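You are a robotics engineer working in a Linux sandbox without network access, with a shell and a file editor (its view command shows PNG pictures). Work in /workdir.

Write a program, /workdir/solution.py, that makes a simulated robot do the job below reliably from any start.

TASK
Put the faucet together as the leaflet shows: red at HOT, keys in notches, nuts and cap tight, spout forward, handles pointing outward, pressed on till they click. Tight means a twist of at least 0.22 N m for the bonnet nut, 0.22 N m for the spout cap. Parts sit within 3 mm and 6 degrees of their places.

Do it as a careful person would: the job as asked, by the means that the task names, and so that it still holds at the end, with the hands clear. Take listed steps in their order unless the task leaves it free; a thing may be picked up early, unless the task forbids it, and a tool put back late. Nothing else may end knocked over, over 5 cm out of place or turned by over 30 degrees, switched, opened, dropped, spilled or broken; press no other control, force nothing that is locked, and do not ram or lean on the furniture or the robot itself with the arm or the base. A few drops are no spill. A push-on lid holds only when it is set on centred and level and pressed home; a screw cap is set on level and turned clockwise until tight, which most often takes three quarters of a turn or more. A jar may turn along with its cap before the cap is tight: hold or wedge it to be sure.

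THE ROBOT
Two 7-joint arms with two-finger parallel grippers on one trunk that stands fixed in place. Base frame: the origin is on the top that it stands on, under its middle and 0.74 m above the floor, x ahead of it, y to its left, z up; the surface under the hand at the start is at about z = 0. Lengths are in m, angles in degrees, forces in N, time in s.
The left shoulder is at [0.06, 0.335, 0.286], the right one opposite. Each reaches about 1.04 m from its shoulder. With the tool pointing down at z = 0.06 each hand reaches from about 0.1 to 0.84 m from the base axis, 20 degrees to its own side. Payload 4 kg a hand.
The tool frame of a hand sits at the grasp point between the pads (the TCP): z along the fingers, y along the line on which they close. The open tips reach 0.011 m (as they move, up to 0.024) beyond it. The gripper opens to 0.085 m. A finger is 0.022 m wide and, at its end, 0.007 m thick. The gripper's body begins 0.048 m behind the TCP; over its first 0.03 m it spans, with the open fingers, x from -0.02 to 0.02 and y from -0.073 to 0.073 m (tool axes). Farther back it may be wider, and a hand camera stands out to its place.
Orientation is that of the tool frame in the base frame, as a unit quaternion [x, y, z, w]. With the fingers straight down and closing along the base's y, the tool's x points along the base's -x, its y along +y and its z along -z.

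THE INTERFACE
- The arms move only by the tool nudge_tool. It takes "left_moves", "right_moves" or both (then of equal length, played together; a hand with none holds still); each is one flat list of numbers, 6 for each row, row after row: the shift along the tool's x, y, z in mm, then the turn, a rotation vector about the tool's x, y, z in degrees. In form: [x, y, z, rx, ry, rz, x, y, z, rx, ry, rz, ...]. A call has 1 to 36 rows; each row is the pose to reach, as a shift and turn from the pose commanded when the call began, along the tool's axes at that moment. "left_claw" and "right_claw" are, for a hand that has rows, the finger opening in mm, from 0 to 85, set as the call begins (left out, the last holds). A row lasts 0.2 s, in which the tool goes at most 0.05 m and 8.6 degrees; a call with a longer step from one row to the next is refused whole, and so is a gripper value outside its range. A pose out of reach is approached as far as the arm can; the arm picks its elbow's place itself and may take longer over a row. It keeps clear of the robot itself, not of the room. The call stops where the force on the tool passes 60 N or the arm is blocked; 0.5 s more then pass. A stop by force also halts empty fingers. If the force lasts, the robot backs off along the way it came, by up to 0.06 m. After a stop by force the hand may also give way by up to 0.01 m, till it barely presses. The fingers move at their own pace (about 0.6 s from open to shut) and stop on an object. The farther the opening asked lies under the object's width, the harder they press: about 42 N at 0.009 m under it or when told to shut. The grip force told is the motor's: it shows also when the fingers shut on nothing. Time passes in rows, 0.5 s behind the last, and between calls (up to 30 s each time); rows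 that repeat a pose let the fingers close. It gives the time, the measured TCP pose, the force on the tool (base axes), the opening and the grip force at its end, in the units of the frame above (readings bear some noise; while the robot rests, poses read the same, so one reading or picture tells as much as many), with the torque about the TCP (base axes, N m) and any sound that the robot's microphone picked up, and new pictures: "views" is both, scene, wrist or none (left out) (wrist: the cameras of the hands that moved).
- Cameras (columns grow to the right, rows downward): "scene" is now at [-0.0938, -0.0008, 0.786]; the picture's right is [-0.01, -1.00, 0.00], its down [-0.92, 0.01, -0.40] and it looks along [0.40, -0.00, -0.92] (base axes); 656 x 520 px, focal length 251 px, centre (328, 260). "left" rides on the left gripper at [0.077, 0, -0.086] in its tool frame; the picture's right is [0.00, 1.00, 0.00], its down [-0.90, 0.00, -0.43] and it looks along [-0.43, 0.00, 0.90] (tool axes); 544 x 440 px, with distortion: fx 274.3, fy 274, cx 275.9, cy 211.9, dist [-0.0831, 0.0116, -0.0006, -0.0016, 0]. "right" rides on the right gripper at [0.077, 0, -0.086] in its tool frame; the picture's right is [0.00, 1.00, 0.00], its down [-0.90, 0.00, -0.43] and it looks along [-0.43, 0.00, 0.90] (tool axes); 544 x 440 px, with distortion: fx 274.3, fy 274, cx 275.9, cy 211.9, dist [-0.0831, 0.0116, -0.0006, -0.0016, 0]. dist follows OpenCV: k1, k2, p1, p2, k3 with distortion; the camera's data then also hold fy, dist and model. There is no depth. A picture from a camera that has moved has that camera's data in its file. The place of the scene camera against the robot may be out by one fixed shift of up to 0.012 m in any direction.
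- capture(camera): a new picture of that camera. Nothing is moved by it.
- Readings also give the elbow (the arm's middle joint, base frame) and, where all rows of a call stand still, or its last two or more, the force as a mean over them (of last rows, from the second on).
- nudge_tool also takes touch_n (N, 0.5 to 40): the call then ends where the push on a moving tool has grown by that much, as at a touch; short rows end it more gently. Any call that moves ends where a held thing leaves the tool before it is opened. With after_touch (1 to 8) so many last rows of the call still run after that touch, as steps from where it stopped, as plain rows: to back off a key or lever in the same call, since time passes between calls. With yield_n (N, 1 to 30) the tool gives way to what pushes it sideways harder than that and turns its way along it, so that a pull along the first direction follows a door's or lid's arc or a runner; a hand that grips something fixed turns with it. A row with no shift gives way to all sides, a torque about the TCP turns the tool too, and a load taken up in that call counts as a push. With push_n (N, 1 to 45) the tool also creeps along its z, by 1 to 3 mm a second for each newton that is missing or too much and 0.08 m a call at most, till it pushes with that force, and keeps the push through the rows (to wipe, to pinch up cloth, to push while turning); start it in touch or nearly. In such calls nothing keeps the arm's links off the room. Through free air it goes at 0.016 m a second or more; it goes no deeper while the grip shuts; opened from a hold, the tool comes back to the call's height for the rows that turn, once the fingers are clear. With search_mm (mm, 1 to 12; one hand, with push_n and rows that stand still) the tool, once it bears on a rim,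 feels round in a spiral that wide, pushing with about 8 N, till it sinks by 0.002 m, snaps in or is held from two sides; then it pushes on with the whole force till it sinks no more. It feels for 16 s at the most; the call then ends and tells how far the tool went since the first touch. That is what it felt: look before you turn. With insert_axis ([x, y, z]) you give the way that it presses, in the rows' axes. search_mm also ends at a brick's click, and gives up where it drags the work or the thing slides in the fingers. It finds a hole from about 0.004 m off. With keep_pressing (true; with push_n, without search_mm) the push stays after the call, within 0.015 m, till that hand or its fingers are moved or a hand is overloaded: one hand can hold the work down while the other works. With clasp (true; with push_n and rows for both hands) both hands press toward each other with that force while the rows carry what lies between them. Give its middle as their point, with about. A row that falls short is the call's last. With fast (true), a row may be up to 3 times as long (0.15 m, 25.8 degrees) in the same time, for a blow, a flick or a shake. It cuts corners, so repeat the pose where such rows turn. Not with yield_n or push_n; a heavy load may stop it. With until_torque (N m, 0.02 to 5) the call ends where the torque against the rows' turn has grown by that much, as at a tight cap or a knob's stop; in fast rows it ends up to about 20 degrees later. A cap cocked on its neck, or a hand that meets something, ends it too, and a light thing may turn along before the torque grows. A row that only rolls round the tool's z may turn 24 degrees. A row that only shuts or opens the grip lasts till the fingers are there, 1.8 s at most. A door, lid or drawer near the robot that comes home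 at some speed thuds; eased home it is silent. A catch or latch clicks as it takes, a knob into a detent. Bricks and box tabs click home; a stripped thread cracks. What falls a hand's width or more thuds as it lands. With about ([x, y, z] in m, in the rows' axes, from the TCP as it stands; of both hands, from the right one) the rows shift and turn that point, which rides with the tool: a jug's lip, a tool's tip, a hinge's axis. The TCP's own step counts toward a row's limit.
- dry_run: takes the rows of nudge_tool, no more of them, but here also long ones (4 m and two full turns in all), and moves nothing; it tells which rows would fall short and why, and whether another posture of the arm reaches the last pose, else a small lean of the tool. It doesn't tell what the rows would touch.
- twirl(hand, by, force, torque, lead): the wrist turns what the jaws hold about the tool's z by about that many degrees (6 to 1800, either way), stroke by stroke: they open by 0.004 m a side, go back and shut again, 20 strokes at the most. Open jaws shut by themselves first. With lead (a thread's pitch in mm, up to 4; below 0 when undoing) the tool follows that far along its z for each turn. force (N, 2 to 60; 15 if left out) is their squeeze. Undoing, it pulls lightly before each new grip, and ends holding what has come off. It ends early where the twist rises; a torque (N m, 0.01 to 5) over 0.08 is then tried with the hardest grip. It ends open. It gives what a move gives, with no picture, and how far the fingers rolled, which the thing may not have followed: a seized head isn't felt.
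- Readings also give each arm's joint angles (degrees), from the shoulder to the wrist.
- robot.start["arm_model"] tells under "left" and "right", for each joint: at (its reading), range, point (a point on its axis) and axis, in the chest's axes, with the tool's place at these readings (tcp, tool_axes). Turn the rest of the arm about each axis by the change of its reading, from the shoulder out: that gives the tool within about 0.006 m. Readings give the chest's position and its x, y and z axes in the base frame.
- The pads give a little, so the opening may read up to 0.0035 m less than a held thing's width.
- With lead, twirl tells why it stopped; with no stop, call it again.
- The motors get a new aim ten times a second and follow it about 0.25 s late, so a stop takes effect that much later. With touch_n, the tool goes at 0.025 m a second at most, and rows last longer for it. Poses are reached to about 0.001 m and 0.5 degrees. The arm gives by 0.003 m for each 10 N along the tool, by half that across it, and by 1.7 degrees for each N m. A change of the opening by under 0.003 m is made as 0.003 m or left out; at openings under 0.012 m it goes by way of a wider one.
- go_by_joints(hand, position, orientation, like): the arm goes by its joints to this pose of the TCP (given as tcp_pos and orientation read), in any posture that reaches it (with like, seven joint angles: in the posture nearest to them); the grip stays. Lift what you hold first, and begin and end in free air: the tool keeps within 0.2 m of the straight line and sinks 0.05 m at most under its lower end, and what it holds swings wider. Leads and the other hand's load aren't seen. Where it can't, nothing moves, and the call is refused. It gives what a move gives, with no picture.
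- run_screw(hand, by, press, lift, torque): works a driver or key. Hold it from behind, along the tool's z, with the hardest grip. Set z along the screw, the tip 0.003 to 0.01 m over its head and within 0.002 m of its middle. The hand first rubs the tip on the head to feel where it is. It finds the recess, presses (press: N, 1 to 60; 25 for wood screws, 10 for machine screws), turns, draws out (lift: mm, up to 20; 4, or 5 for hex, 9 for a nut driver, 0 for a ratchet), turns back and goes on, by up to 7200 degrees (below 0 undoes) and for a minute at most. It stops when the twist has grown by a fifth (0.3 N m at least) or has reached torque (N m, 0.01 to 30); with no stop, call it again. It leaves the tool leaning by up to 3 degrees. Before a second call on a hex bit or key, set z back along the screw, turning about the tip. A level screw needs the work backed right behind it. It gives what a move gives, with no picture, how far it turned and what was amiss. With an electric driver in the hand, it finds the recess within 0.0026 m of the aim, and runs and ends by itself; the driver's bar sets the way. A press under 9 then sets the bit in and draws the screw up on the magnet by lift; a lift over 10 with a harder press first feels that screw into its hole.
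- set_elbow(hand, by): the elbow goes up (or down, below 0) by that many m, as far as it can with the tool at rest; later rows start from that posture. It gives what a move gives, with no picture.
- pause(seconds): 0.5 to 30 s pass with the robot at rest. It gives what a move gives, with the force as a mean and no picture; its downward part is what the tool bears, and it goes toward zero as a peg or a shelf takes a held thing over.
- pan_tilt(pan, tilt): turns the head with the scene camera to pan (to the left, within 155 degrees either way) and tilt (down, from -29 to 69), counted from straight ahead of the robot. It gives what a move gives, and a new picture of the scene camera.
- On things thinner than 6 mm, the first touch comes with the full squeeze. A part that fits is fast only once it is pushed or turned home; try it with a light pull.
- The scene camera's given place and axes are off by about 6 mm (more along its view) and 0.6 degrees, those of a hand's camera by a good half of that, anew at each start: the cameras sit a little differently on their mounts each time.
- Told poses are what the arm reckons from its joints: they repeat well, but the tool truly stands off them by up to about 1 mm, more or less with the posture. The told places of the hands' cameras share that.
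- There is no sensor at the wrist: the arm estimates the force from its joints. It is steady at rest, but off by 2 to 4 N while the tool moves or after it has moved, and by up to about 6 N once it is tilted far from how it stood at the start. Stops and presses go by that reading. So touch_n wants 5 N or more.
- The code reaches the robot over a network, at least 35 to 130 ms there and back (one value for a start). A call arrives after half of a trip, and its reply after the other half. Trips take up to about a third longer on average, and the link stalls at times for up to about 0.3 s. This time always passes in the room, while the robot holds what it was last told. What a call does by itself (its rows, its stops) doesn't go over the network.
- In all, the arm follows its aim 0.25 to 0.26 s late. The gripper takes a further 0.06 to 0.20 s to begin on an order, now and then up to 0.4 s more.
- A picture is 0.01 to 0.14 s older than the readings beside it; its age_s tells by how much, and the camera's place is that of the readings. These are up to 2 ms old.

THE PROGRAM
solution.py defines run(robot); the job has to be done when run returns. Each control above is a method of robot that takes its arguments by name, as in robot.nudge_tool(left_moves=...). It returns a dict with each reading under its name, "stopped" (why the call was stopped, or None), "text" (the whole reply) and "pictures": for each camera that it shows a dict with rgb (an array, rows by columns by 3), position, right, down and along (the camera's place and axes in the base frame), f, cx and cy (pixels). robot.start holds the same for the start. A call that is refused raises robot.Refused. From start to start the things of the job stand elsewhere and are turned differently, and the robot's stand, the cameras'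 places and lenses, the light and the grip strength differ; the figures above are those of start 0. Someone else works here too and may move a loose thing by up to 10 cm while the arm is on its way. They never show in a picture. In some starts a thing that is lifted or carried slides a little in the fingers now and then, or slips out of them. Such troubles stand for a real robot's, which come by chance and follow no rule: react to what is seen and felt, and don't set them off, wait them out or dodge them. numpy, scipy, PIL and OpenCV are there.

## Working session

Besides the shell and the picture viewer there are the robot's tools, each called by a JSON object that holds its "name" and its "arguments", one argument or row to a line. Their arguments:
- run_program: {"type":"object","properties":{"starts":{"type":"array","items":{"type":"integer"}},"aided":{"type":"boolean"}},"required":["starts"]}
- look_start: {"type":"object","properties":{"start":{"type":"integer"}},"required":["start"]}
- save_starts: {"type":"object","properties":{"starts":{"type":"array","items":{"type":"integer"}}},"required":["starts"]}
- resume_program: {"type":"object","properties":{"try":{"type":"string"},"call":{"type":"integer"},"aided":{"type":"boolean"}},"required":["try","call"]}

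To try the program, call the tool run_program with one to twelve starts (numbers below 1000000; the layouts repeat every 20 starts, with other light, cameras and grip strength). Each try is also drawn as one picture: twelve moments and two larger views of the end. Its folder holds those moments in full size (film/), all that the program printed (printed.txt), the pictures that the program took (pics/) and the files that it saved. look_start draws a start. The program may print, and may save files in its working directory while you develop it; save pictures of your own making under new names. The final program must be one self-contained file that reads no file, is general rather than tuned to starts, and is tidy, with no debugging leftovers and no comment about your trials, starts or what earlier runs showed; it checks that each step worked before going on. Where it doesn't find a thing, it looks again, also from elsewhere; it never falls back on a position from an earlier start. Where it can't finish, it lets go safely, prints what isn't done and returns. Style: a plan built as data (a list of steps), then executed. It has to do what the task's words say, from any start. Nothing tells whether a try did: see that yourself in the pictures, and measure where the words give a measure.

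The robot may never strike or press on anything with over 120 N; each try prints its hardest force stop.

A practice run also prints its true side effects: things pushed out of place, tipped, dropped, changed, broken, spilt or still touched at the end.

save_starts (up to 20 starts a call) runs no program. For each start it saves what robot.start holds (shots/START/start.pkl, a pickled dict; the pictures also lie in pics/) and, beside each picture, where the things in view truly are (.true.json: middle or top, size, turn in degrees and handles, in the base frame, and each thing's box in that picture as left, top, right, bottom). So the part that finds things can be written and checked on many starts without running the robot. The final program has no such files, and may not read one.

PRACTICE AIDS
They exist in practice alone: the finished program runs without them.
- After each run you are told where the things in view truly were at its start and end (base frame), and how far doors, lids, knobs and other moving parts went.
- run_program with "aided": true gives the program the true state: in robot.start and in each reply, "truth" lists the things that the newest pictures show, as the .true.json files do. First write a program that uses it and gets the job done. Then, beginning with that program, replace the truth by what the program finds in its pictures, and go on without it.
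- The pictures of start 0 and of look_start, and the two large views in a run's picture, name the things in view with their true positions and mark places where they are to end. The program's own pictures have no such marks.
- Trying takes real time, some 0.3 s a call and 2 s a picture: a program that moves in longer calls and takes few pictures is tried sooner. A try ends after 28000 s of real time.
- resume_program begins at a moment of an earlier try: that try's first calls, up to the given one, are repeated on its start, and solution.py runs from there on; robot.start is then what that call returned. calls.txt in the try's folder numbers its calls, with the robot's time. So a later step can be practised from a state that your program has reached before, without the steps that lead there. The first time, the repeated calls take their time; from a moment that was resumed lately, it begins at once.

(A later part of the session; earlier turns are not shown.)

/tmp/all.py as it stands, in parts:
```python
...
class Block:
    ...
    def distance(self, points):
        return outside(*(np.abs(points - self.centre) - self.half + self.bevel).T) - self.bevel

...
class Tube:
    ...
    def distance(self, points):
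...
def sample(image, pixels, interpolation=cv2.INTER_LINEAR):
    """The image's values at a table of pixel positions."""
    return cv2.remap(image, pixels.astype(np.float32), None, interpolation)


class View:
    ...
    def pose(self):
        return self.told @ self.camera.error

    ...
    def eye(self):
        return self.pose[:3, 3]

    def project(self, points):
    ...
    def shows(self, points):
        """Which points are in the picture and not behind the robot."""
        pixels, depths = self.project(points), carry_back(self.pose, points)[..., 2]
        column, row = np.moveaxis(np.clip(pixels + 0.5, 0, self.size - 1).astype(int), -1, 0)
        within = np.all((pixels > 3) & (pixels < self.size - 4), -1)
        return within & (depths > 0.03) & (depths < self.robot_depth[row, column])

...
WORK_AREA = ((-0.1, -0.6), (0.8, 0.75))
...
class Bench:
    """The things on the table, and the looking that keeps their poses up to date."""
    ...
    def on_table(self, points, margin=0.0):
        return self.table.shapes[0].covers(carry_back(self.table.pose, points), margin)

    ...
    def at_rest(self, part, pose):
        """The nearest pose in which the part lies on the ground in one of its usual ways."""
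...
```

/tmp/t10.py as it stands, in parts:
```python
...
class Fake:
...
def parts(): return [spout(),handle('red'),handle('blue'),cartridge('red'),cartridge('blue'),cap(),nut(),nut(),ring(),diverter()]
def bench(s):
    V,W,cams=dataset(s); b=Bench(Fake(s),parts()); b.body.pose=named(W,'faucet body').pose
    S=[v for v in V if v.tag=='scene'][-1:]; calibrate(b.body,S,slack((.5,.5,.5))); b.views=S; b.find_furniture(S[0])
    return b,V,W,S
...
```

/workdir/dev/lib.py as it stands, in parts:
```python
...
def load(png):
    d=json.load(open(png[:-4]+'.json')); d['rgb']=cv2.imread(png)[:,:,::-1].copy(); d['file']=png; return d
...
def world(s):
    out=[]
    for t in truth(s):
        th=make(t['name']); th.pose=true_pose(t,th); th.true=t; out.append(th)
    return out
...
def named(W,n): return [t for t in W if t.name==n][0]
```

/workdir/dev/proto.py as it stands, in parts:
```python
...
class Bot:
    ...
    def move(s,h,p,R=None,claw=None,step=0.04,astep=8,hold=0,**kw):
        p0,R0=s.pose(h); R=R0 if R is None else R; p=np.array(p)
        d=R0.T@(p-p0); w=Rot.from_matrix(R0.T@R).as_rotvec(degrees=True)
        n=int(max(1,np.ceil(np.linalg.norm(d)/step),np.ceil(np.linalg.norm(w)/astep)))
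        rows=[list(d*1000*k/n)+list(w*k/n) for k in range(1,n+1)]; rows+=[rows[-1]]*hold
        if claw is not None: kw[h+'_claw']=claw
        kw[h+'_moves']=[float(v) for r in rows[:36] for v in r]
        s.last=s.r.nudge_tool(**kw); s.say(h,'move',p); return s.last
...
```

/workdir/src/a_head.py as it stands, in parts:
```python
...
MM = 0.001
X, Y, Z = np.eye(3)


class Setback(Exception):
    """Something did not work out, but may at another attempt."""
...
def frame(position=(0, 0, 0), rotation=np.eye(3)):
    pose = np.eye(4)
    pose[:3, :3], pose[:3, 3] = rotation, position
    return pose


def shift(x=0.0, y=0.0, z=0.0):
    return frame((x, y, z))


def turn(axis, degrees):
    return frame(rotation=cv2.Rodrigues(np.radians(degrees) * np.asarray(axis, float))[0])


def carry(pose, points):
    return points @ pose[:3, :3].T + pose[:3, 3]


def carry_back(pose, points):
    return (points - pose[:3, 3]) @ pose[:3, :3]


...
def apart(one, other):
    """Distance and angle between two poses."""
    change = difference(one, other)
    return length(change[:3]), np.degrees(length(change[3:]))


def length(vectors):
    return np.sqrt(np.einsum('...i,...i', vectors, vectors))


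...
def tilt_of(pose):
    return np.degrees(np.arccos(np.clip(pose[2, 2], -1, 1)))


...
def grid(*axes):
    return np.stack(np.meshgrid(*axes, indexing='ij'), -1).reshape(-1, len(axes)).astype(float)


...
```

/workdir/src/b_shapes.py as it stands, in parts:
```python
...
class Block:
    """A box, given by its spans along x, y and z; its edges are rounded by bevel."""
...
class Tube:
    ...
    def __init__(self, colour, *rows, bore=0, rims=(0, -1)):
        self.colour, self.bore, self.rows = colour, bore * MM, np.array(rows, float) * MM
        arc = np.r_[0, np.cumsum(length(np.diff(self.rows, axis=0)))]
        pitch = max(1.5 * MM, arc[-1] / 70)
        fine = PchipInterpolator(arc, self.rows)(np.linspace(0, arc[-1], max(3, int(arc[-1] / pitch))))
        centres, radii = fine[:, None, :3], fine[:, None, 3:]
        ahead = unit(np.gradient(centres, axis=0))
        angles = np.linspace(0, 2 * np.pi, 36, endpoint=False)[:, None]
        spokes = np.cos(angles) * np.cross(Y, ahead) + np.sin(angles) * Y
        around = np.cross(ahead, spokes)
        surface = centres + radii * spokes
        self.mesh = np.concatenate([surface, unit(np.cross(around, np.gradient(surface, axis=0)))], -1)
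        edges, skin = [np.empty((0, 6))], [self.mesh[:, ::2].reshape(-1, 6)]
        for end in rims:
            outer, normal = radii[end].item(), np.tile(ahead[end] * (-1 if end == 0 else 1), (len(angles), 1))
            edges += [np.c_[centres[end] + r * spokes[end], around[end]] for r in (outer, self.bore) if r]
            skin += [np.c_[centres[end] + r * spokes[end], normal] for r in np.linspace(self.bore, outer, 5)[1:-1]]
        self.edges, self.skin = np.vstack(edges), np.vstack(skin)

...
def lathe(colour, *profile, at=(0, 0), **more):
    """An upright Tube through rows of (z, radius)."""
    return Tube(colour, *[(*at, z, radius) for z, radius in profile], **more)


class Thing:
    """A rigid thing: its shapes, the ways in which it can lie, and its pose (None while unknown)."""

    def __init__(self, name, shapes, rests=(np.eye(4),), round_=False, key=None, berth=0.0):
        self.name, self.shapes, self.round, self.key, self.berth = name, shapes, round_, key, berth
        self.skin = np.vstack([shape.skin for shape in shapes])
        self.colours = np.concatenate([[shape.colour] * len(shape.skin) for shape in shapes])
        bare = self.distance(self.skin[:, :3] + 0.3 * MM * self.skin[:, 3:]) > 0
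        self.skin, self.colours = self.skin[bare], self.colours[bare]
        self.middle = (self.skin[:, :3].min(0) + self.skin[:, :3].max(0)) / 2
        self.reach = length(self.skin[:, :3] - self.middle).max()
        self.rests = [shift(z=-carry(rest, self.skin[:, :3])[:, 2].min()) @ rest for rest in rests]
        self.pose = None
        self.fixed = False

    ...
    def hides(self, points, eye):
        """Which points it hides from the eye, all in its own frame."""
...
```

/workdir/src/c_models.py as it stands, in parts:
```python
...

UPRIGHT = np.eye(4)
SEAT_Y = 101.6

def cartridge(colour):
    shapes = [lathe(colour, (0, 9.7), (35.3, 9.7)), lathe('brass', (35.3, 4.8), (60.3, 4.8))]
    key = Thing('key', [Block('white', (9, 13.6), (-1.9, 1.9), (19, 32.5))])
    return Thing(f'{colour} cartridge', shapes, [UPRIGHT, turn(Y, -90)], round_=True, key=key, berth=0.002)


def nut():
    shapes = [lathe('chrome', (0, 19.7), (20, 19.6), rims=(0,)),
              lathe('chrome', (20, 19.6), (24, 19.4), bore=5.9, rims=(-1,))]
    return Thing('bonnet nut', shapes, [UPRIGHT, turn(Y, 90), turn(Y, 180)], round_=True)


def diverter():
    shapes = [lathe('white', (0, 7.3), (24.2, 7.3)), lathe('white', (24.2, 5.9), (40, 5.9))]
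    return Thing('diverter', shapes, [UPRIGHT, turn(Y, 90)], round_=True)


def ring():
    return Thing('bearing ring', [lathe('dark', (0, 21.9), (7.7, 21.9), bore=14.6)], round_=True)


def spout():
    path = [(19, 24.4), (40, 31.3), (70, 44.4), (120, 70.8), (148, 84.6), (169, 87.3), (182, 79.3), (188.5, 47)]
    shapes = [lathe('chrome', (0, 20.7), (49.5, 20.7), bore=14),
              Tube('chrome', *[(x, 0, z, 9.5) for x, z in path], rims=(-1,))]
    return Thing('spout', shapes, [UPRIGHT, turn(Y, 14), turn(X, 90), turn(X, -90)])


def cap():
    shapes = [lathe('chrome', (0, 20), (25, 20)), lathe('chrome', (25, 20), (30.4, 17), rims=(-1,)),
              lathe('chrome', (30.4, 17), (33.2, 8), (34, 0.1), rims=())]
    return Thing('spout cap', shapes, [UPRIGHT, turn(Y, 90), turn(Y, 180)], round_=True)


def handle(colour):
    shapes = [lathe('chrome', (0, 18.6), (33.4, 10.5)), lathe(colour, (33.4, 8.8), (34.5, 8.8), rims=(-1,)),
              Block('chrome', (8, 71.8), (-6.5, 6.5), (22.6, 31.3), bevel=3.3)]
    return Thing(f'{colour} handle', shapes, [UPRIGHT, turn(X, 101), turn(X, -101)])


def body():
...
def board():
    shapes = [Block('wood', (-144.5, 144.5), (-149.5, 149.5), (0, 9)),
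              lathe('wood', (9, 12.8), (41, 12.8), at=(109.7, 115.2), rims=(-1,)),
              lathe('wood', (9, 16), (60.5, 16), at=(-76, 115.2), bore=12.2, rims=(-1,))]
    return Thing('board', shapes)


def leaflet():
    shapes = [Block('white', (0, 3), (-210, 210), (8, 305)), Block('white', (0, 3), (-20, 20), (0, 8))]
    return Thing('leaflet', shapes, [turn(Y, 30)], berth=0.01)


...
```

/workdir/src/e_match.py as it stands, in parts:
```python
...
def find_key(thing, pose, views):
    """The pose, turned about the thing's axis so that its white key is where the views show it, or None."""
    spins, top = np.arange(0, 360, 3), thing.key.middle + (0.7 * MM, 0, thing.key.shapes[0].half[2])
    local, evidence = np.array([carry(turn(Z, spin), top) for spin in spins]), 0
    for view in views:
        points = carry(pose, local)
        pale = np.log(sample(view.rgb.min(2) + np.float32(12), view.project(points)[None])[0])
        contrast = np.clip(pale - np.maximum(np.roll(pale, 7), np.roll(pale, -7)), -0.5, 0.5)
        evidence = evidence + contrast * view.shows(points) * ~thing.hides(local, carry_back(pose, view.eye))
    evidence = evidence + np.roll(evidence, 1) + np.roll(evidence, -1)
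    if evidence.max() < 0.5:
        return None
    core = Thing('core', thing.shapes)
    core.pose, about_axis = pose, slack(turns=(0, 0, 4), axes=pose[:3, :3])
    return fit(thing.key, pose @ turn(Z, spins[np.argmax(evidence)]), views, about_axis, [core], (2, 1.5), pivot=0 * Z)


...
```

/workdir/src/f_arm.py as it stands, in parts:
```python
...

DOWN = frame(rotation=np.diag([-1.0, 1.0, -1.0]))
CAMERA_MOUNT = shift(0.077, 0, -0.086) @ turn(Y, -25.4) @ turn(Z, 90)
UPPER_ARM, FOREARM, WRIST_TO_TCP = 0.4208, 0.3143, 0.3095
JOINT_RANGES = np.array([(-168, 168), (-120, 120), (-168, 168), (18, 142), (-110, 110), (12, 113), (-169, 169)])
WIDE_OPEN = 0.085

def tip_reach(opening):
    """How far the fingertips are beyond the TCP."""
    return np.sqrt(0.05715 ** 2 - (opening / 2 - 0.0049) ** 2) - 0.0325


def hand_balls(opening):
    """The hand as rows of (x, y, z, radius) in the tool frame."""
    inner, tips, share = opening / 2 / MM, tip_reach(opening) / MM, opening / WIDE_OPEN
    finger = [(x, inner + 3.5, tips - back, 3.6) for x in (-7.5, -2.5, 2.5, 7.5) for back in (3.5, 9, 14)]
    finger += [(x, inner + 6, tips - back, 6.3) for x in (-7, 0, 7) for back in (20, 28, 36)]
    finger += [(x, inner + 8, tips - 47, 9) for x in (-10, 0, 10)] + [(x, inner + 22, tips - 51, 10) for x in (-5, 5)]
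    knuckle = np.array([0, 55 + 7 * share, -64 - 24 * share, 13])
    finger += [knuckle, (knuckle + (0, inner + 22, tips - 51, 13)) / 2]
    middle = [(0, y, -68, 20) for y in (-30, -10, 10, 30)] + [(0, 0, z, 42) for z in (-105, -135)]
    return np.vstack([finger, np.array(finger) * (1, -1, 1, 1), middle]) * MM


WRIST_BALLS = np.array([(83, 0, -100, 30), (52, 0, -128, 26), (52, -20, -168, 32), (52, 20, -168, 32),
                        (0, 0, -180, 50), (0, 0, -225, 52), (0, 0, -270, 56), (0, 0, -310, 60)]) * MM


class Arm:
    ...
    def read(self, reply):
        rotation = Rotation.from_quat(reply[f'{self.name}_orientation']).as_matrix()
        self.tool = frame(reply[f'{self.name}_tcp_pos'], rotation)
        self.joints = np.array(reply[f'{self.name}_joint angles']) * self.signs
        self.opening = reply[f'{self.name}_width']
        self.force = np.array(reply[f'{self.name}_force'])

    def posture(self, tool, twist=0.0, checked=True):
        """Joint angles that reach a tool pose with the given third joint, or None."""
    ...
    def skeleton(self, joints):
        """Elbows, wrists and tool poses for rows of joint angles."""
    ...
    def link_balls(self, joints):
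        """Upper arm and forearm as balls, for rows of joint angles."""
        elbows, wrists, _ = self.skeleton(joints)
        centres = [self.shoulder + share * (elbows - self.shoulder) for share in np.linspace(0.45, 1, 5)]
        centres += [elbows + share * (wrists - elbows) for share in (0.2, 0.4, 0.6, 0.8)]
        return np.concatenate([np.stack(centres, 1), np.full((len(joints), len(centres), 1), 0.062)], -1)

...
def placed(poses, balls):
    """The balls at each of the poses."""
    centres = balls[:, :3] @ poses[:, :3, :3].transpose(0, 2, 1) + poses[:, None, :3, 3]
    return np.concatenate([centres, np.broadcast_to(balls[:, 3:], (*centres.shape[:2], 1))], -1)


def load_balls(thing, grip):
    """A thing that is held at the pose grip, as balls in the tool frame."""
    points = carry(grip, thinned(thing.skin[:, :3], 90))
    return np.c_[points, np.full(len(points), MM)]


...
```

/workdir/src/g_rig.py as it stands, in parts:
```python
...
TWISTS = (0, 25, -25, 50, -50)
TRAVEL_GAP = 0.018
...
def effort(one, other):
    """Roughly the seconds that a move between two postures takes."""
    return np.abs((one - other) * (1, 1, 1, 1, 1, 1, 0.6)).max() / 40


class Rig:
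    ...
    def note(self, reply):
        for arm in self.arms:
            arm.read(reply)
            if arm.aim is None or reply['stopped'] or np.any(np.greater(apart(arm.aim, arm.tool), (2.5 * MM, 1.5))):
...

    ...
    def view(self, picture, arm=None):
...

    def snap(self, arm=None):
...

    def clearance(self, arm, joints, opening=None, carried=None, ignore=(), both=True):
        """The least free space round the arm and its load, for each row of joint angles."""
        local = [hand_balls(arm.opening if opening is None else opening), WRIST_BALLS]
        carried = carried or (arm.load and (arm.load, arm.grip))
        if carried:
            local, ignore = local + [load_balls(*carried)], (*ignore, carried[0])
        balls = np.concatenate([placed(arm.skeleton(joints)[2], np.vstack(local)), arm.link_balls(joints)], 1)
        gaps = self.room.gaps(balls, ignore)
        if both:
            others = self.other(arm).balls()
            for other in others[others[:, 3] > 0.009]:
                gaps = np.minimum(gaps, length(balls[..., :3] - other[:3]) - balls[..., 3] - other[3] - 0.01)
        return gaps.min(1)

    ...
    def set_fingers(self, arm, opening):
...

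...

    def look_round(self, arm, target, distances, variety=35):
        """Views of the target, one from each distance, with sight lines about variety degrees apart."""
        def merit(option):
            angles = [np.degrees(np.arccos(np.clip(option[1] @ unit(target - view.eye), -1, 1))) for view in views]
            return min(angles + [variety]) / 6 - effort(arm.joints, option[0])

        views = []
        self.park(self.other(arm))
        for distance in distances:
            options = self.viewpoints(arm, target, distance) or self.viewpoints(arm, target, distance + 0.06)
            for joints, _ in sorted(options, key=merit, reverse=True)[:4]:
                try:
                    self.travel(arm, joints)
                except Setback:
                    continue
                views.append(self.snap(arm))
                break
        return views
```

View /tmp/a.png

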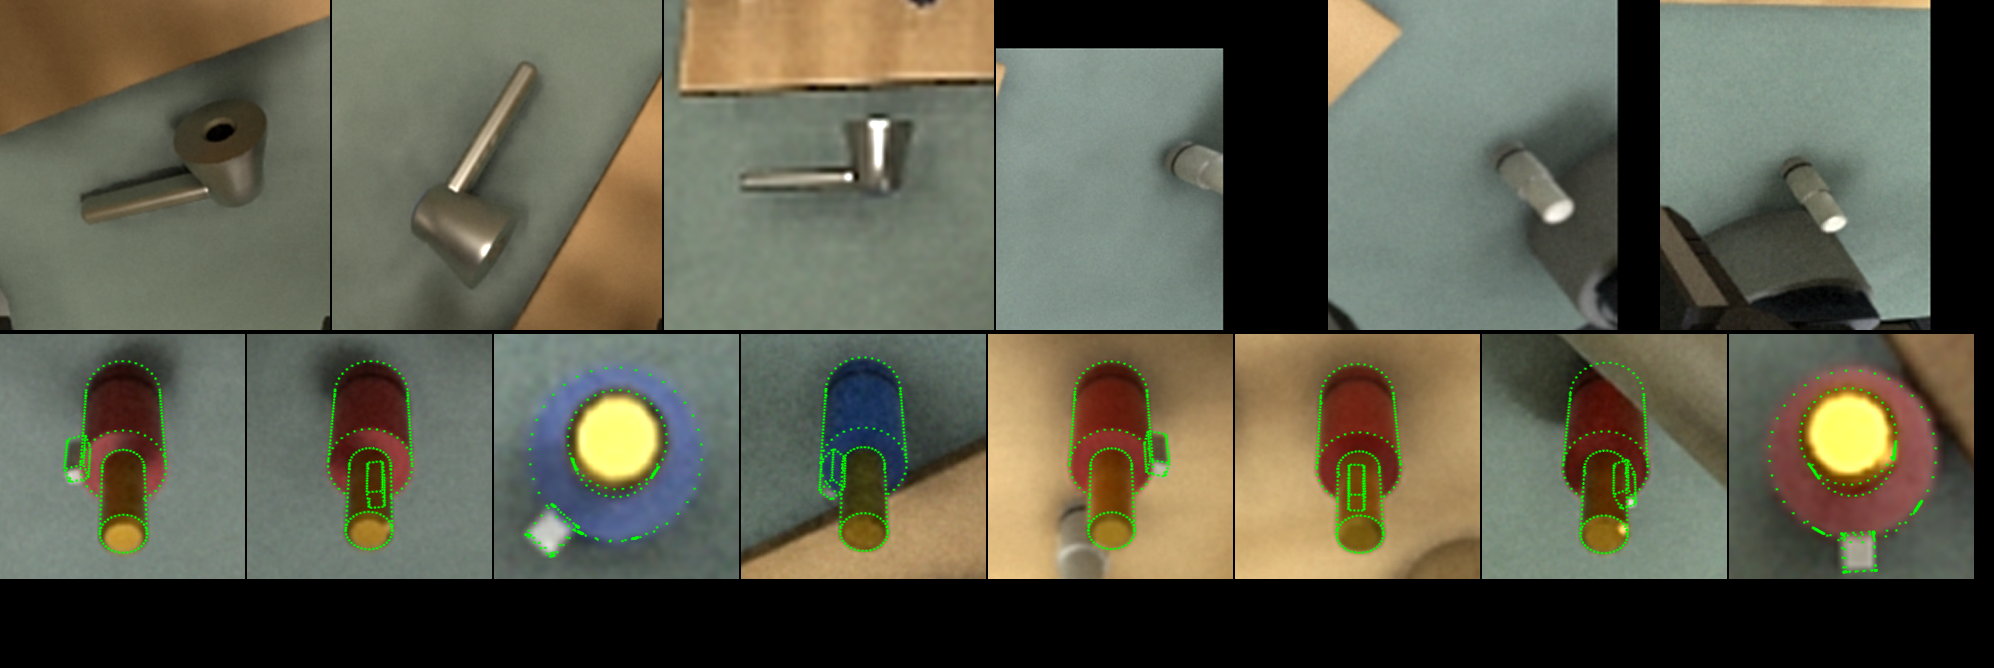

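```bash
cd /workdir && python3 - <<'E'
p='src/e_match.py'; s=open(p).read()
s=s.replace("""        points = carry(pose, local)
        pale = np.log(sample(view.rgb.min(2) + np.float32(12), view.project(points)[None])[0])
        contrast = np.clip(pale - np.maximum(np.roll(pale, 7), np.roll(pale, -7)), -0.5, 0.5)
        evidence = evidence + contrast * view.shows(points) * ~thing.hides(local, carry_back(pose, view.eye))
""","""        points = carry(pose, np.array([local, local * (1.4, 1.4, 1)]))
        pale, beyond = np.log(sample(view.rgb.min(2) + np.float32(12), view.project(points)))
        contrast = np.clip(pale - np.max([np.roll(pale, 7), np.roll(pale, -7), beyond], 0), -0.1, 0.5)
        evidence = evidence + contrast * view.shows(points[0]) * ~thing.hides(local, carry_back(pose, view.eye))
""").replace("if evidence.max() < 0.5:","if evidence.max() < 0.4:")
open(p,'w').write(s)
p='src/b_shapes.py'; s=open(p).read()
s=s.replace("[self.mesh[:, ::2].reshape(-1, 6)]","[self.mesh[:, ::2].reshape(-1, 6)] * int(arc[-1] > 2 * MM)")
s=s.replace("    def __init__(self, name, shapes, rests=(np.eye(4),), round_=False, key=None, berth=0.0):\n        self.name, self.shapes, self.round, self.key, self.berth = name, shapes, round_, key, berth\n",
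"    def __init__(self, name, shapes, rests=(np.eye(4),), grasps=(), round_=False, key=None, berth=0.0):\n        self.name, self.shapes, self.grasps = name, shapes, grasps\n        self.round, self.key, self.berth = round_, key, berth\n")
s=s.replace("its shapes, the ways in which it can lie, and its pose (None while unknown)","its shapes, the ways to lie and to be held, and its pose (None while unknown)")
s=s.replace("class Thing:\n",'''def tip_reach(opening):
    """How far the fingertips are beyond the TCP."""
    return np.sqrt(0.05715 ** 2 - (opening / 2 - 0.0049) ** 2) - 0.0325


class Grasp:
    """A way to hold a thing: the fingertips (mm) are at a place, closing along its y and leaning by pitch about it."""

    def __init__(self, place, width, pitch=0, bite=0, final=True, penalty=0.0):
        self.width, self.pitch, self.final, self.penalty = width * MM, pitch, final, penalty + abs(pitch) / 25
        self.tool = place @ DOWN @ turn(Y, pitch) @ shift(z=bite * MM - tip_reach(self.width))


def round_grasps(width, height, pitches, **more):
    """Grasps across a round thing, from all sides."""
    return [Grasp(shift(z=height * MM) @ turn(Z, spin), width, pitch, **more)
            for spin in range(0, 360, 15) for pitch in pitches]


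class Thing:
''')
open(p,'w').write(s)
p='src/a_head.py'; s=open(p).read()
s=s.replace("X, Y, Z = np.eye(3)\n","X, Y, Z = np.eye(3)\nUPRIGHT = np.eye(4)\nDOWN = np.diag([-1.0, 1.0, -1.0, 1.0])\n"); open(p,'w').write(s)
p='src/f_arm.py'; s=open(p).read()
s=s.replace("DOWN = frame(rotation=np.diag([-1.0, 1.0, -1.0]))\n","")
a=s.index("def tip_reach("); b=s.index("def hand_balls("); s=s[:a]+s[b:]
open(p,'w').write(s)

p='src/c_models.py'; s=open(p).read()
s=s.replace("UPRIGHT = np.eye(4)\n","")
s=s.replace("""    return Thing(f'{colour} cartridge', shapes, [UPRIGHT, turn(Y, -90)], round_=True, key=key, berth=0.002)
""","""    grasps = round_grasps(10, 42, [0]) + round_grasps(10, 43, [-20, 20]) + round_grasps(10, 44.5, [-45, -35, 35, 45])
    for grasp in grasps:
        grasp.penalty += 0.4 * (1 - grasp.tool[0, 0])
    return Thing(f'{colour} cartridge', shapes, [UPRIGHT, turn(Y, -90)], grasps, True, key, berth=0.002)
""")
s=s.replace("""    return Thing('bonnet nut', shapes, [UPRIGHT, turn(Y, 90), turn(Y, 180)], round_=True)
""","""    grasps = (round_grasps(38.5, 5, [0]) + round_grasps(38.5, 10, [-45, -20, 20, 45], final=False)
              + round_grasps(38.5, 14, [-135, 135], final=False))
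    return Thing('bonnet nut', shapes, [UPRIGHT, turn(Y, 90), turn(Y, 180)], grasps, True)
""")
s=s.replace("""    return Thing('diverter', shapes, [UPRIGHT, turn(Y, 90)], round_=True)
""","""    grasps = (round_grasps(12, 27, [0]) + round_grasps(12, 29, [-20, 20]) + round_grasps(12, 31, [-35, 35])
              + round_grasps(14.5, 11, [-45, 45], bite=-2.5, final=False))
    return Thing('diverter', shapes, [UPRIGHT, turn(Y, 90)], grasps, True)
""")
s=s.replace("""    return Thing('bearing ring', [lathe('dark', (0, 21.9), (7.7, 21.9), bore=14.6)], round_=True)
""","""    grasps = round_grasps(44, 1.7, [0]) + round_grasps(44, 4.5, [-15, 15], penalty=1)
    return Thing('bearing ring', [lathe('dark', (0, 21.9), (7.7, 21.9), bore=14.6)], [UPRIGHT], grasps, True)
""")
s=s.replace("""    return Thing('spout', shapes, [UPRIGHT, turn(Y, 14), turn(X, 90), turn(X, -90)])
""","""    grasps = [Grasp(shift(70 * MM, 0, 44.4 * MM) @ turn((0.9, 0, 0.435), roll) @ turn(Z, spin), 19, pitch, bite,
                    penalty=abs(roll) / 25 + (spin == 0))
              for spin in (0, 180) for roll, bite in ((0, 12), (-20, 10), (20, 10), (-45, 7), (45, 7))
              for pitch in (0, -20, 20)]
    return Thing('spout', shapes, [UPRIGHT, turn(Y, 14), turn(X, 90), turn(X, -90)], grasps)
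""")
s=s.replace("""    return Thing('spout cap', shapes, [UPRIGHT, turn(Y, 90), turn(Y, 180)], round_=True)
""","""    grasps = (round_grasps(39.5, 8, [0]) + round_grasps(39.5, 10, [-45, -20, 20, 45], final=False)
              + round_grasps(39.5, 16, [-135, 135], final=False))
    return Thing('spout cap', shapes, [UPRIGHT, turn(Y, 90), turn(Y, 180)], grasps, True)
""")
s=s.replace("""    return Thing(f'{colour} handle', shapes, [UPRIGHT, turn(X, 101), turn(X, -101)])
""","""    grasps = [Grasp(shift(x * MM, 0, 27 * MM) @ turn(Z, spin), 12.7, pitch, 8, penalty=(x > 30) + (spin == 0) / 2)
              for x in (29, 48) for spin in (0, 180) for pitch in (0, -20, 20, -40, 40) if x > 30 or abs(pitch) < 30]
    grasps += [Grasp(shift(45 * MM, 0, 27 * MM) @ turn(X, roll) @ turn(Z, spin), 8.7, pitch, 3, penalty=4)
               for roll in (-90, 90) for spin in (0, 180) for pitch in (0, -15, 15)]
    return Thing(f'{colour} handle', shapes, [UPRIGHT, turn(X, 101), turn(X, -101), turn(Y, 176)], grasps)
""")
open(p,'w').write(s)

p='src/g_rig.py'; s=open(p).read()
s=s.replace('''    def look_round(self, arm, target, distances, variety=35):
        """Views of the target, one from each distance, with sight lines about variety degrees apart."""
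        def merit(option):
''','''    def look_round(self, arm, target, distances, variety=35, facing=Z):
        """Views of the target, one from each distance, the first against facing, all about variety degrees apart."""
        def merit(option):
            if not views:
                return np.degrees(np.arccos(np.clip(option[1] @ facing, -1, 1))) / 6 - effort(arm.joints, option[0])
''').replace("                views.append(self.snap(arm))\n","                if arm.opening < WIDE_OPEN - 5 * MM:\n                    self.set_fingers(arm, WIDE_OPEN)\n                views.append(self.snap(arm))\n")
s=s.replace("    def clearance(self, arm,",'''    def turn_head(self, pan):
        reply = self.note(self.robot.pan_tilt(pan=float(pan), tilt=62))
        return self.view(reply['pictures']['scene'])

    def clearance(self, arm,''')
open(p,'w').write(s)
E
cat > src/i_plan.py <<'E'


# ---------------------------------------------------------------- choosing grasps

APPROACH = 0.05  # from how far back the open fingers come in


@dataclass
class Stance:
    """How an arm stands to hold a part at a pose: its tool pose there, its postures before and after."""
    cost: float
    tool: np.ndarray
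    opening: float
    backed_off: np.ndarray
    lifted: np.ndarray


@dataclass
class Move:
    """One carrying of a part, from where it is to the target pose."""
    arm: Arm
    grasp: Grasp
    pick: Stance
    place: Stance
    target: np.ndarray

    @property
    def cost(self):
        return self.grasp.penalty + self.pick.cost + self.place.cost + effort(self.pick.lifted, self.place.lifted) / 8


class Planner:
    """Finds the moves that take one part to its place, by way of the table where one grasp will not do."""

    def __init__(self, bench, part):
        self.bench, self.rig, self.part = bench, bench.rig, part
        self.stances, self.rises = {}, {}

    def rise(self, pose):
        """How far the part has to be lifted from a pose to be clear of what is round it."""
        key = np.round(carry(pose, np.array([0 * Z, Z])), 3).tobytes() if self.part.round else pose.tobytes()
        if key not in self.rises:
            rises = np.arange(0.03, 0.125, 0.005)
            balls = placed(np.array([shift(z=rise) @ pose for rise in rises]), load_balls(self.part, UPRIGHT))
            gaps = np.minimum(self.bench.room.gaps(balls, [self.part]).min(1), TRAVEL_GAP + MM)
            self.rises[key] = rises[np.argmax(gaps >= gaps.max() - MM / 2)]
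        return self.rises[key]

    def stance(self, arm, grasp, pose):
        tool = pose @ grasp.tool
        key = arm, grasp.width, (np.round(tool, 4) + 0.0).tobytes()
        if key not in self.stances:
            self.stances[key] = self.find_stance(arm, grasp, tool, pose) if tool[2, 2] < 0.1 else None
        return self.stances[key]

    def find_stance(self, arm, grasp, tool, pose):
        def gap(rows, opening):
            return self.rig.clearance(arm, joints[rows], opening, ignore=[self.part], both=False, loaded=False).min()

        back, up = -APPROACH * tool[:3, 2], self.rise(pose) * Z
        tools = [frame(way) @ tool for way in (0 * Z, back / 3, back, up / 3, up)]
        for twist in TWISTS:
            joints = list(itertools.takewhile(lambda row: row is not None, (arm.posture(t, twist) for t in tools)))
            if len(joints) < len(tools):
                continue
            joints = np.array(joints)
            if np.ptp(joints, axis=0).max() > 45 or gap([0, 3, 4], grasp.width) < 0.5 * MM:
                continue
            for spare in (0.024, 0.012):
                free = gap([0, 1, 2], grasp.width + spare)
                if free > 0.8 * MM and gap([2], grasp.width + spare) > 5 * MM:
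                    sides = self.rig.clearance(arm, joints[:1], grasp.width + spare, ignore=[self.part], both=False,
                                               loaded=False, ground=False)[0]
                    slack_left = np.min(np.minimum(joints - JOINT_RANGES[:, 0], JOINT_RANGES[:, 1] - joints))
                    cost = (abs(twist) / 40 + (spare < 0.02) + 12 * MM / (sides + MM) + 3 / (slack_left + 3)
                            + np.degrees(np.arccos(min(-tool[2, 2], 1))) / 40)
                    return Stance(cost, tool, grasp.width + spare, joints[2], joints[4])
        return None

    def moves(self, source, targets, final):
        """The moves from the source pose to one of the targets."""
        for arm, grasp in itertools.product(self.rig.arms, self.part.grasps):
            pick = (grasp.final or not final) and self.stance(arm, grasp, source)
            for target in targets if pick else ():
                place = self.stance(arm, grasp, target)
                if place:
                    yield Move(arm, grasp, pick, place, target)

    def final_move(self, source, goal):
        free_spin = self.part.round and self.part.key is None
        goals = [goal @ turn(Z, spin) for spin in range(0, 360 if free_spin else 1, 15)]
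        return min(self.moves(source, goals, True), key=lambda move: move.cost, default=None)

    def free_spots(self, near):
        """Places on the table with room for the part and a hand, the handiest first."""
        spots = grid(*[np.arange(low, high, 0.03) for low, high in zip(*WORK_AREA)], [0])
        spots = spots[self.bench.on_table(spots, self.part.reach + 0.06)]
        balls = np.c_[spots + 0.005 * Z, np.full(len(spots), self.part.reach + 0.01)]
        gaps = self.bench.room.gaps(balls, [self.part], table=False)
        spans = np.array([length((spots - arm.shoulder)[:, :2]) for arm in self.rig.arms])
        costs = length(spots - near) + 2 * np.maximum(np.abs(spans - 0.46).max(0) - 0.14, 0) - 6 * gaps
        chosen = []
        for i in np.argsort(costs):
            if gaps[i] > 0.012 and len(chosen) < 5 and all(length(spots[i] - other) > 0.08 for other in chosen):
                chosen.append(spots[i])
        return chosen

    def table_poses(self, spot, rest):
        """The part at rest on a spot, turned every way."""
        rest = frame(-carry(rest, self.part.middle) * (1, 1, 0)) @ rest
        return [frame(spot) @ turn(Z, yaw) @ rest for yaw in range(0, 360, 15)]

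    def next_move(self, goal):
        """The best move to the goal; else to a pose on the table from which there is one, or that is more upright."""
        source, rests = self.part.pose, self.part.rests[self.part.name == 'spout':]
        best = self.final_move(source, goal)
        if best and best.cost < 11:
            return best, True
        spots = self.free_spots((self.part.centre + goal[:3, 3]) / 2 * (1, 1, 0))
        for spot in spots:
            firsts = sorted(self.moves(source, self.table_poses(spot, rests[0]), False), key=lambda move: move.cost)
            seconds = {}
            for first in firsts:
                if id(first.target) not in seconds:
                    seconds[id(first.target)] = self.final_move(first.target, goal)
                second = seconds[id(first.target)]
                if second and second.cost < (best.cost - 3 if best else np.inf):
                    return first, False
        if best:
            return best, True
        for rest, spot in itertools.product([rest for rest in rests if tilt_of(rest) < tilt_of(source) - 30], spots):
            best = min(self.moves(source, self.table_poses(spot, rest), False), key=lambda m: m.cost, default=None)
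            if best:
                return best, False
        raise Setback(f'the {self.part.name} cannot be taken where it is')
E
python3 - <<'E'
p='/workdir/src/g_rig.py'; s=open(p).read()
a=s.index("    def clearance("); b=s.index("        if both:")
s=s[:a]+'''    def clearance(self, arm, joints, opening=None, ignore=(), both=True, loaded=True, ground=True):
        """The least free space round the arm and its load, for each row of joint angles."""
        local = [hand_balls(arm.opening if opening is None else opening), WRIST_BALLS]
        if loaded and arm.load:
            local, ignore = local + [load_balls(arm.load, arm.grip)], (*ignore, arm.load)
        balls = np.concatenate([placed(arm.skeleton(joints)[2], np.vstack(local)), arm.link_balls(joints)], 1)
        gaps = self.room.gaps(balls, ignore)
        if not ground:
            gaps[balls[..., 2] - balls[..., 3] < gaps + 10 * MM] = 0.05
'''+s[b:]
open(p,'w').write(s)
E
cat > /tmp/t15.py <<'E'
import sys; sys.path.insert(0,'/tmp')
from t13 import *
GO={'red cartridge':(SEAT_Y,72,-90),'blue cartridge':(-SEAT_Y,72,90),'diverter':(0,114,0),'bearing ring':(0,86,0),'spout':(0,80,180),'spout cap':(0,134,0),'red handle':(SEAT_Y,114.7,90),'blue handle':(-SEAT_Y,114.7,-90)}
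def tb(s):
    W=world(s); b=Bench(Fake(s),parts()); B=named(W,'faucet body').pose; b.body.pose=B; b.board.pose=named(W,'board').pose; b.leaflet.pose=named(W,'leaflet').pose
    b.table=Thing('table',[Block('table',(-500,300),(-900,700),(-1,0))]); b.table.pose=B
    b.room.walls=[np.r_[B[:3,i],B[:3,i]@B[:3,3]+d] for i,d in ((0,.295),(1,.695))]
    f=[x for x in (s,s+20) if os.path.exists(f'/tmp/poses{x}.pkl')]; P=pickle.load(open(f'/tmp/poses{f[0]}.pkl','rb')) if f else [None]*10
    for t,p in zip(b.parts,P):
        tr=[x for x in W if x.name==t.name and not hasattr(x,'used')]
        if tr:
            tr[0].used=1; t.pose=p if p is not None and tr[0].true['tilt'] else b.at_rest(t,tr[0].pose)
            if s==0 and t.name=='blue handle': t.pose=frame([.1,.17,0])@turn(Z,90)@shift(-.027,-.017)@t.rests[2]
        elif t.name=='diverter': t.pose=frame([.095,0,0] if s==0 else [.11,.02,0])
    return b
if __name__=='__main__':
  for s in map(int,sys.argv[1:]):
    b=tb(s); print(s,end=' '); T0=time.time(); P=b.parts
    for t,y in [(P[3],0),(P[4],0),(P[6],SEAT_Y),(P[7],-SEAT_Y),(P[9],0),(P[8],0),(P[0],0),(P[5],0),(P[1],0),(P[2],0)]:
        y,z,yaw=GO.get(t.name,(y,92,0)); goal=b.body.pose@shift(0,y*MM,z*MM)@turn(Z,yaw); o=''
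        if t.pose is None: print(t.name,'unknown',end=' | '); continue
        try:
            for k in range(4):
                m,fin=Planner(b,t).next_move(goal); o+=f'{m.arm.name[0].upper()}{m.grasp.pitch or ""}:{m.cost:.0f} '; t.pose=m.target
                if fin: break
        except Setback as e: o+='FAIL'
        t.pose=goal; print(t.name[:3],o,end='| ')
    print(round(time.time()-T0),flush=True)
E
(python3 /tmp/t15.py 0 1 2 3 4 5 6 7 8 9 > /tmp/o1 2>&1 & python3 /tmp/t15.py 10 11 12 13 14 15 16 17 18 19 >/tmp/o2 2>&1; wait; cat /tmp/o1 /tmp/o2 )
```

```text
0 red L:1 | blu R:1 | bon R:2 | bon R:2 | div FAIL| bea L:3 | spo R:2 | spo R:1 | red R:1 | blu FAIL| 23
1 red R:2 | blu R:2 | bon R:1 | bon R:1 | div FAIL| bea L:3 | spo FAIL| spo R:1 | red R:1 | blu FAIL| 21
2 red L:1 | blu R:1 | bon L:2 | bon R:1 | div FAIL| bea L:3 | spo L:2 | spo R:1 | red L:2 | blu R:1 | 18
3 red R:1 | blu FAIL| bon L:1 | bon R:1 | div FAIL| bea R:3 | spo L:1 | spo R:1 | red R:1 | blu R:2 | 17
4 red L:1 | blu R:2 | bon R:1 | bon R:1 | div FAIL| bea L:3 | spo R:1 | spo R:1 | red R:1 | blu R:2 | 19
5 red L:1 | blu R:1 | bon L:1 | bon R:1 | div FAIL| bea L:3 | spo R:1 | spo R:1 | red R:1 | blu R:1 | 26
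6 red L:1 | blu L:2 | bon L:1 | bon L:1 | div FAIL| bea R:3 | spo R:1 | spo L:1 | red R:1 | blu L-20:4 | 22
7 red R:1 | blu R:1 | bon L:1 | bon R:1 | div FAIL| bea R:3 | spo L:2 | spo R:1 | red L:2 | blu R:2 | 20
8 red R:1 | blu R:1 | bon R:1 | bon R:1 | div FAIL| bea R-15:5 | spo L:2 | spo R:1 | red L:2 | blu R:2 | 18
9 red FAIL| blu R:1 | bon R:1 | bon R:1 | div FAIL| bea R:3 | spo R:1 | spo R:1 | red R:1 | blu R:2 | 17
10 red R:2 | blu L-20:4 | bon L:1 | bon R:1 | div FAIL| bea R:3 | spo R:1 | spo R:1 | red R:1 | blu R:1 | 24
11 red R:2 | blu L:2 | bon R:1 | bon R:1 | div FAIL| bea R:3 | spo L:2 | spo R:1 | red R:1 | blu R:2 | 20
12 red R:1 | blu R:2 | bon R:1 | bon R:1 | div FAIL| bea L:3 | spo R:1 | spo R:1 | red R:1 | blu R:2 | 19
13 red L:2 | blu R:2 | bon L:1 | bon L:1 | div FAIL| bea L:3 | spo L:1 | spo L:1 | red L:1 | blu L:2 | 14
14 red L:1 | blu R:2 | bon R:1 | bon R:1 | div FAIL| bea FAIL| spo R:1 | spo R:1 | red R:1 | blu R:2 | 22
15 red L:1 | blu R:2 | bon R:1 | bon R:1 | div FAIL| bea R15:4 | spo L:1 | spo R:1 | red R:1 | blu R:2 | 17
16 red L-20:3 | blu L:1 | bon L:1 | bon L:1 | div FAIL| bea L:3 | spo L:2 | spo L:1 | red L:1 | blu L:2 | 18
17 red R:2 | blu R:2 | bon L:1 | bon R:1 | div FAIL| bea L:3 | spo L:1 | spo R:1 | red R:1 | blu R:2 | 18
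18 red R:2 | blu R20:3 | bon L:1 | bon R:1 | div FAIL| bea L:3 | spo L:2 | spo R:1 | red R:1 | blu R:2 | 22
19 red L:1 | blu R-20:3 | bon L:1 | bon L:1 | div FAIL| bea R:3 | spo L:1 | spo L:1 | red L:1 | blu L:2 | 19
```

```bash
cd /workdir && python3 - <<'E'
p='src/c_models.py'; s=open(p).read()
s=s.replace("round_grasps(12, 27, [0]) + round_grasps(12, 29, [-20, 20]) + round_grasps(12, 31, [-35, 35])","round_grasps(12, 29.5, [0]) + round_grasps(12, 33, [-20, 20]) + round_grasps(12, 31, [-35, 35], final=False)")
open(p,'w').write(s)
E
cat > /tmp/t16.py <<'E'
import sys; sys.path.insert(0,'/tmp')
from t15 import *
def why(b,t,pose,top=4):
    P=Planner(b,t); R=[]
    for arm in b.rig.arms:
        for i,g in enumerate(t.grasps):
            tool=pose@g.tool
            if tool[2,2]>.1: continue
            js=[j for j in (arm.posture(tool,tw) for tw in TWISTS) if j is not None]
            balls=placed(tool[None],np.vstack([hand_balls(g.width),hand_balls(g.width+.012),WRIST_BALLS]))[0]
            gp=b.room.gaps(balls,[t]); k=np.argmin(gp); who=[o.name for o in b.placed(t) if abs(o.distance(carry_back(o.pose,balls[k:k+1,:3]))[0]-balls[k,3]-o.berth-gp[k])<1e-6]
            R.append((round(gp[k]*1000,1),arm.name[0],len(js),g.pitch,round(g.width*1000),round(np.degrees(np.arccos(-tool[2,2]))),who,(carry_back(tool,balls[k,:3])*1000).round().tolist(),bool(P.stance(arm,g,pose))))
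    print('  ok',sum(r[-1] for r in R),'ik',sum(r[2]>0 for r in R),'of',len(R))
    for r in sorted([r for r in R if r[2]],key=lambda r:-r[0])[:top]: print('   ',*r)
if __name__=='__main__':
  for s,i in ((0,2),(1,0),(1,2),(3,4),(9,3),(14,8)):
    b=tb(s); t=b.parts[i]; print(s,t.name,t.centre,round(tilt_of(t.pose))); why(b,t,t.pose,3)
    if i in(0,2):
        y,z,yaw=GO[t.name]; print('  goal'); t.grasps=[g for g in t.grasps if Planner(b,t).stance(b.rig.arms[0],g,t.pose) or Planner(b,t).stance(b.rig.arms[1],g,t.pose)]; why(b,t,b.body.pose@shift(0,y*MM,z*MM)@turn(Z,yaw),2)
E
python3 /tmp/t16.py
```

```text
0 blue handle [0.1  0.17 0.01] 101
  ok 3 ik 6 of 12
    7.3 r 4 0 9 11 [] [-8.0, 14.0, 21.0] True
    5.4 r 5 -15 9 19 [] [8.0, 14.0, 21.0] True
    5.4 r 5 15 9 19 [] [-8.0, -14.0, 21.0] True
  goal
  ok 0 ik 2 of 6
    -102.5 l 3 -15 9 90 ['robot'] [0.0, 0.0, -270.0] False
    -102.5 l 3 15 9 90 ['robot'] [-0.0, -0.0, -270.0] False
1 spout [0.31 0.36 0.02] 90
  ok 0 ik 18 of 36
    -157.0 l 5 -20 19 45 [] [-0.0, -0.0, -310.0] False
    -157.0 l 5 20 19 45 [] [0.0, 0.0, -310.0] False
    -179.0 l 5 20 19 60 [] [-0.0, -0.0, -310.0] False
  goal
  ok 0 ik 0 of 0
1 blue handle [0.25 0.23 0.03] 0
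  ok 0 ik 36 of 56
    -0.6 l 3 40 13 40 ['board'] [7.0, 18.0, 4.0] False
    -0.6 l 5 -40 13 40 ['board'] [-7.0, -18.0, 4.0] False
    -0.6 r 5 40 13 40 ['board'] [7.0, 18.0, 4.0] False
  goal
  ok 0 ik 0 of 0
3 blue cartridge [0.43 0.02 0.02] 71
  ok 0 ik 153 of 280
    -8.5 l 5 45 10 27 ['faucet body'] [7.0, 17.0, -4.0] False
    -8.5 l 3 -45 10 27 ['faucet body'] [-7.0, -17.0, -4.0] False
    -8.5 r 3 45 10 27 ['faucet body'] [7.0, 17.0, -4.0] False
9 red cartridge [ 0.33 -0.03  0.01] 90
  ok 0 ik 103 of 212
    -6.0 l 3 -45 10 60 [] [-8.0, -14.0, 21.0] False
    -7.4 l 4 45 10 60 ['faucet body'] [83.0, -0.0, -100.0] False
    -9.0 l 1 -35 10 66 ['faucet body'] [-5.0, 33.0, -27.0] False
14 bearing ring [0.13 0.12 0.  ] 0
  ok 0 ik 92 of 144
    -3.5 r 5 -15 44 15 ['board'] [-8.0, 26.0, 19.0] False
    -3.5 r 5 15 44 15 ['board'] [8.0, -26.0, 19.0] False
    -3.8 r 5 -15 44 15 ['board'] [-3.0, -26.0, 19.0] False
```

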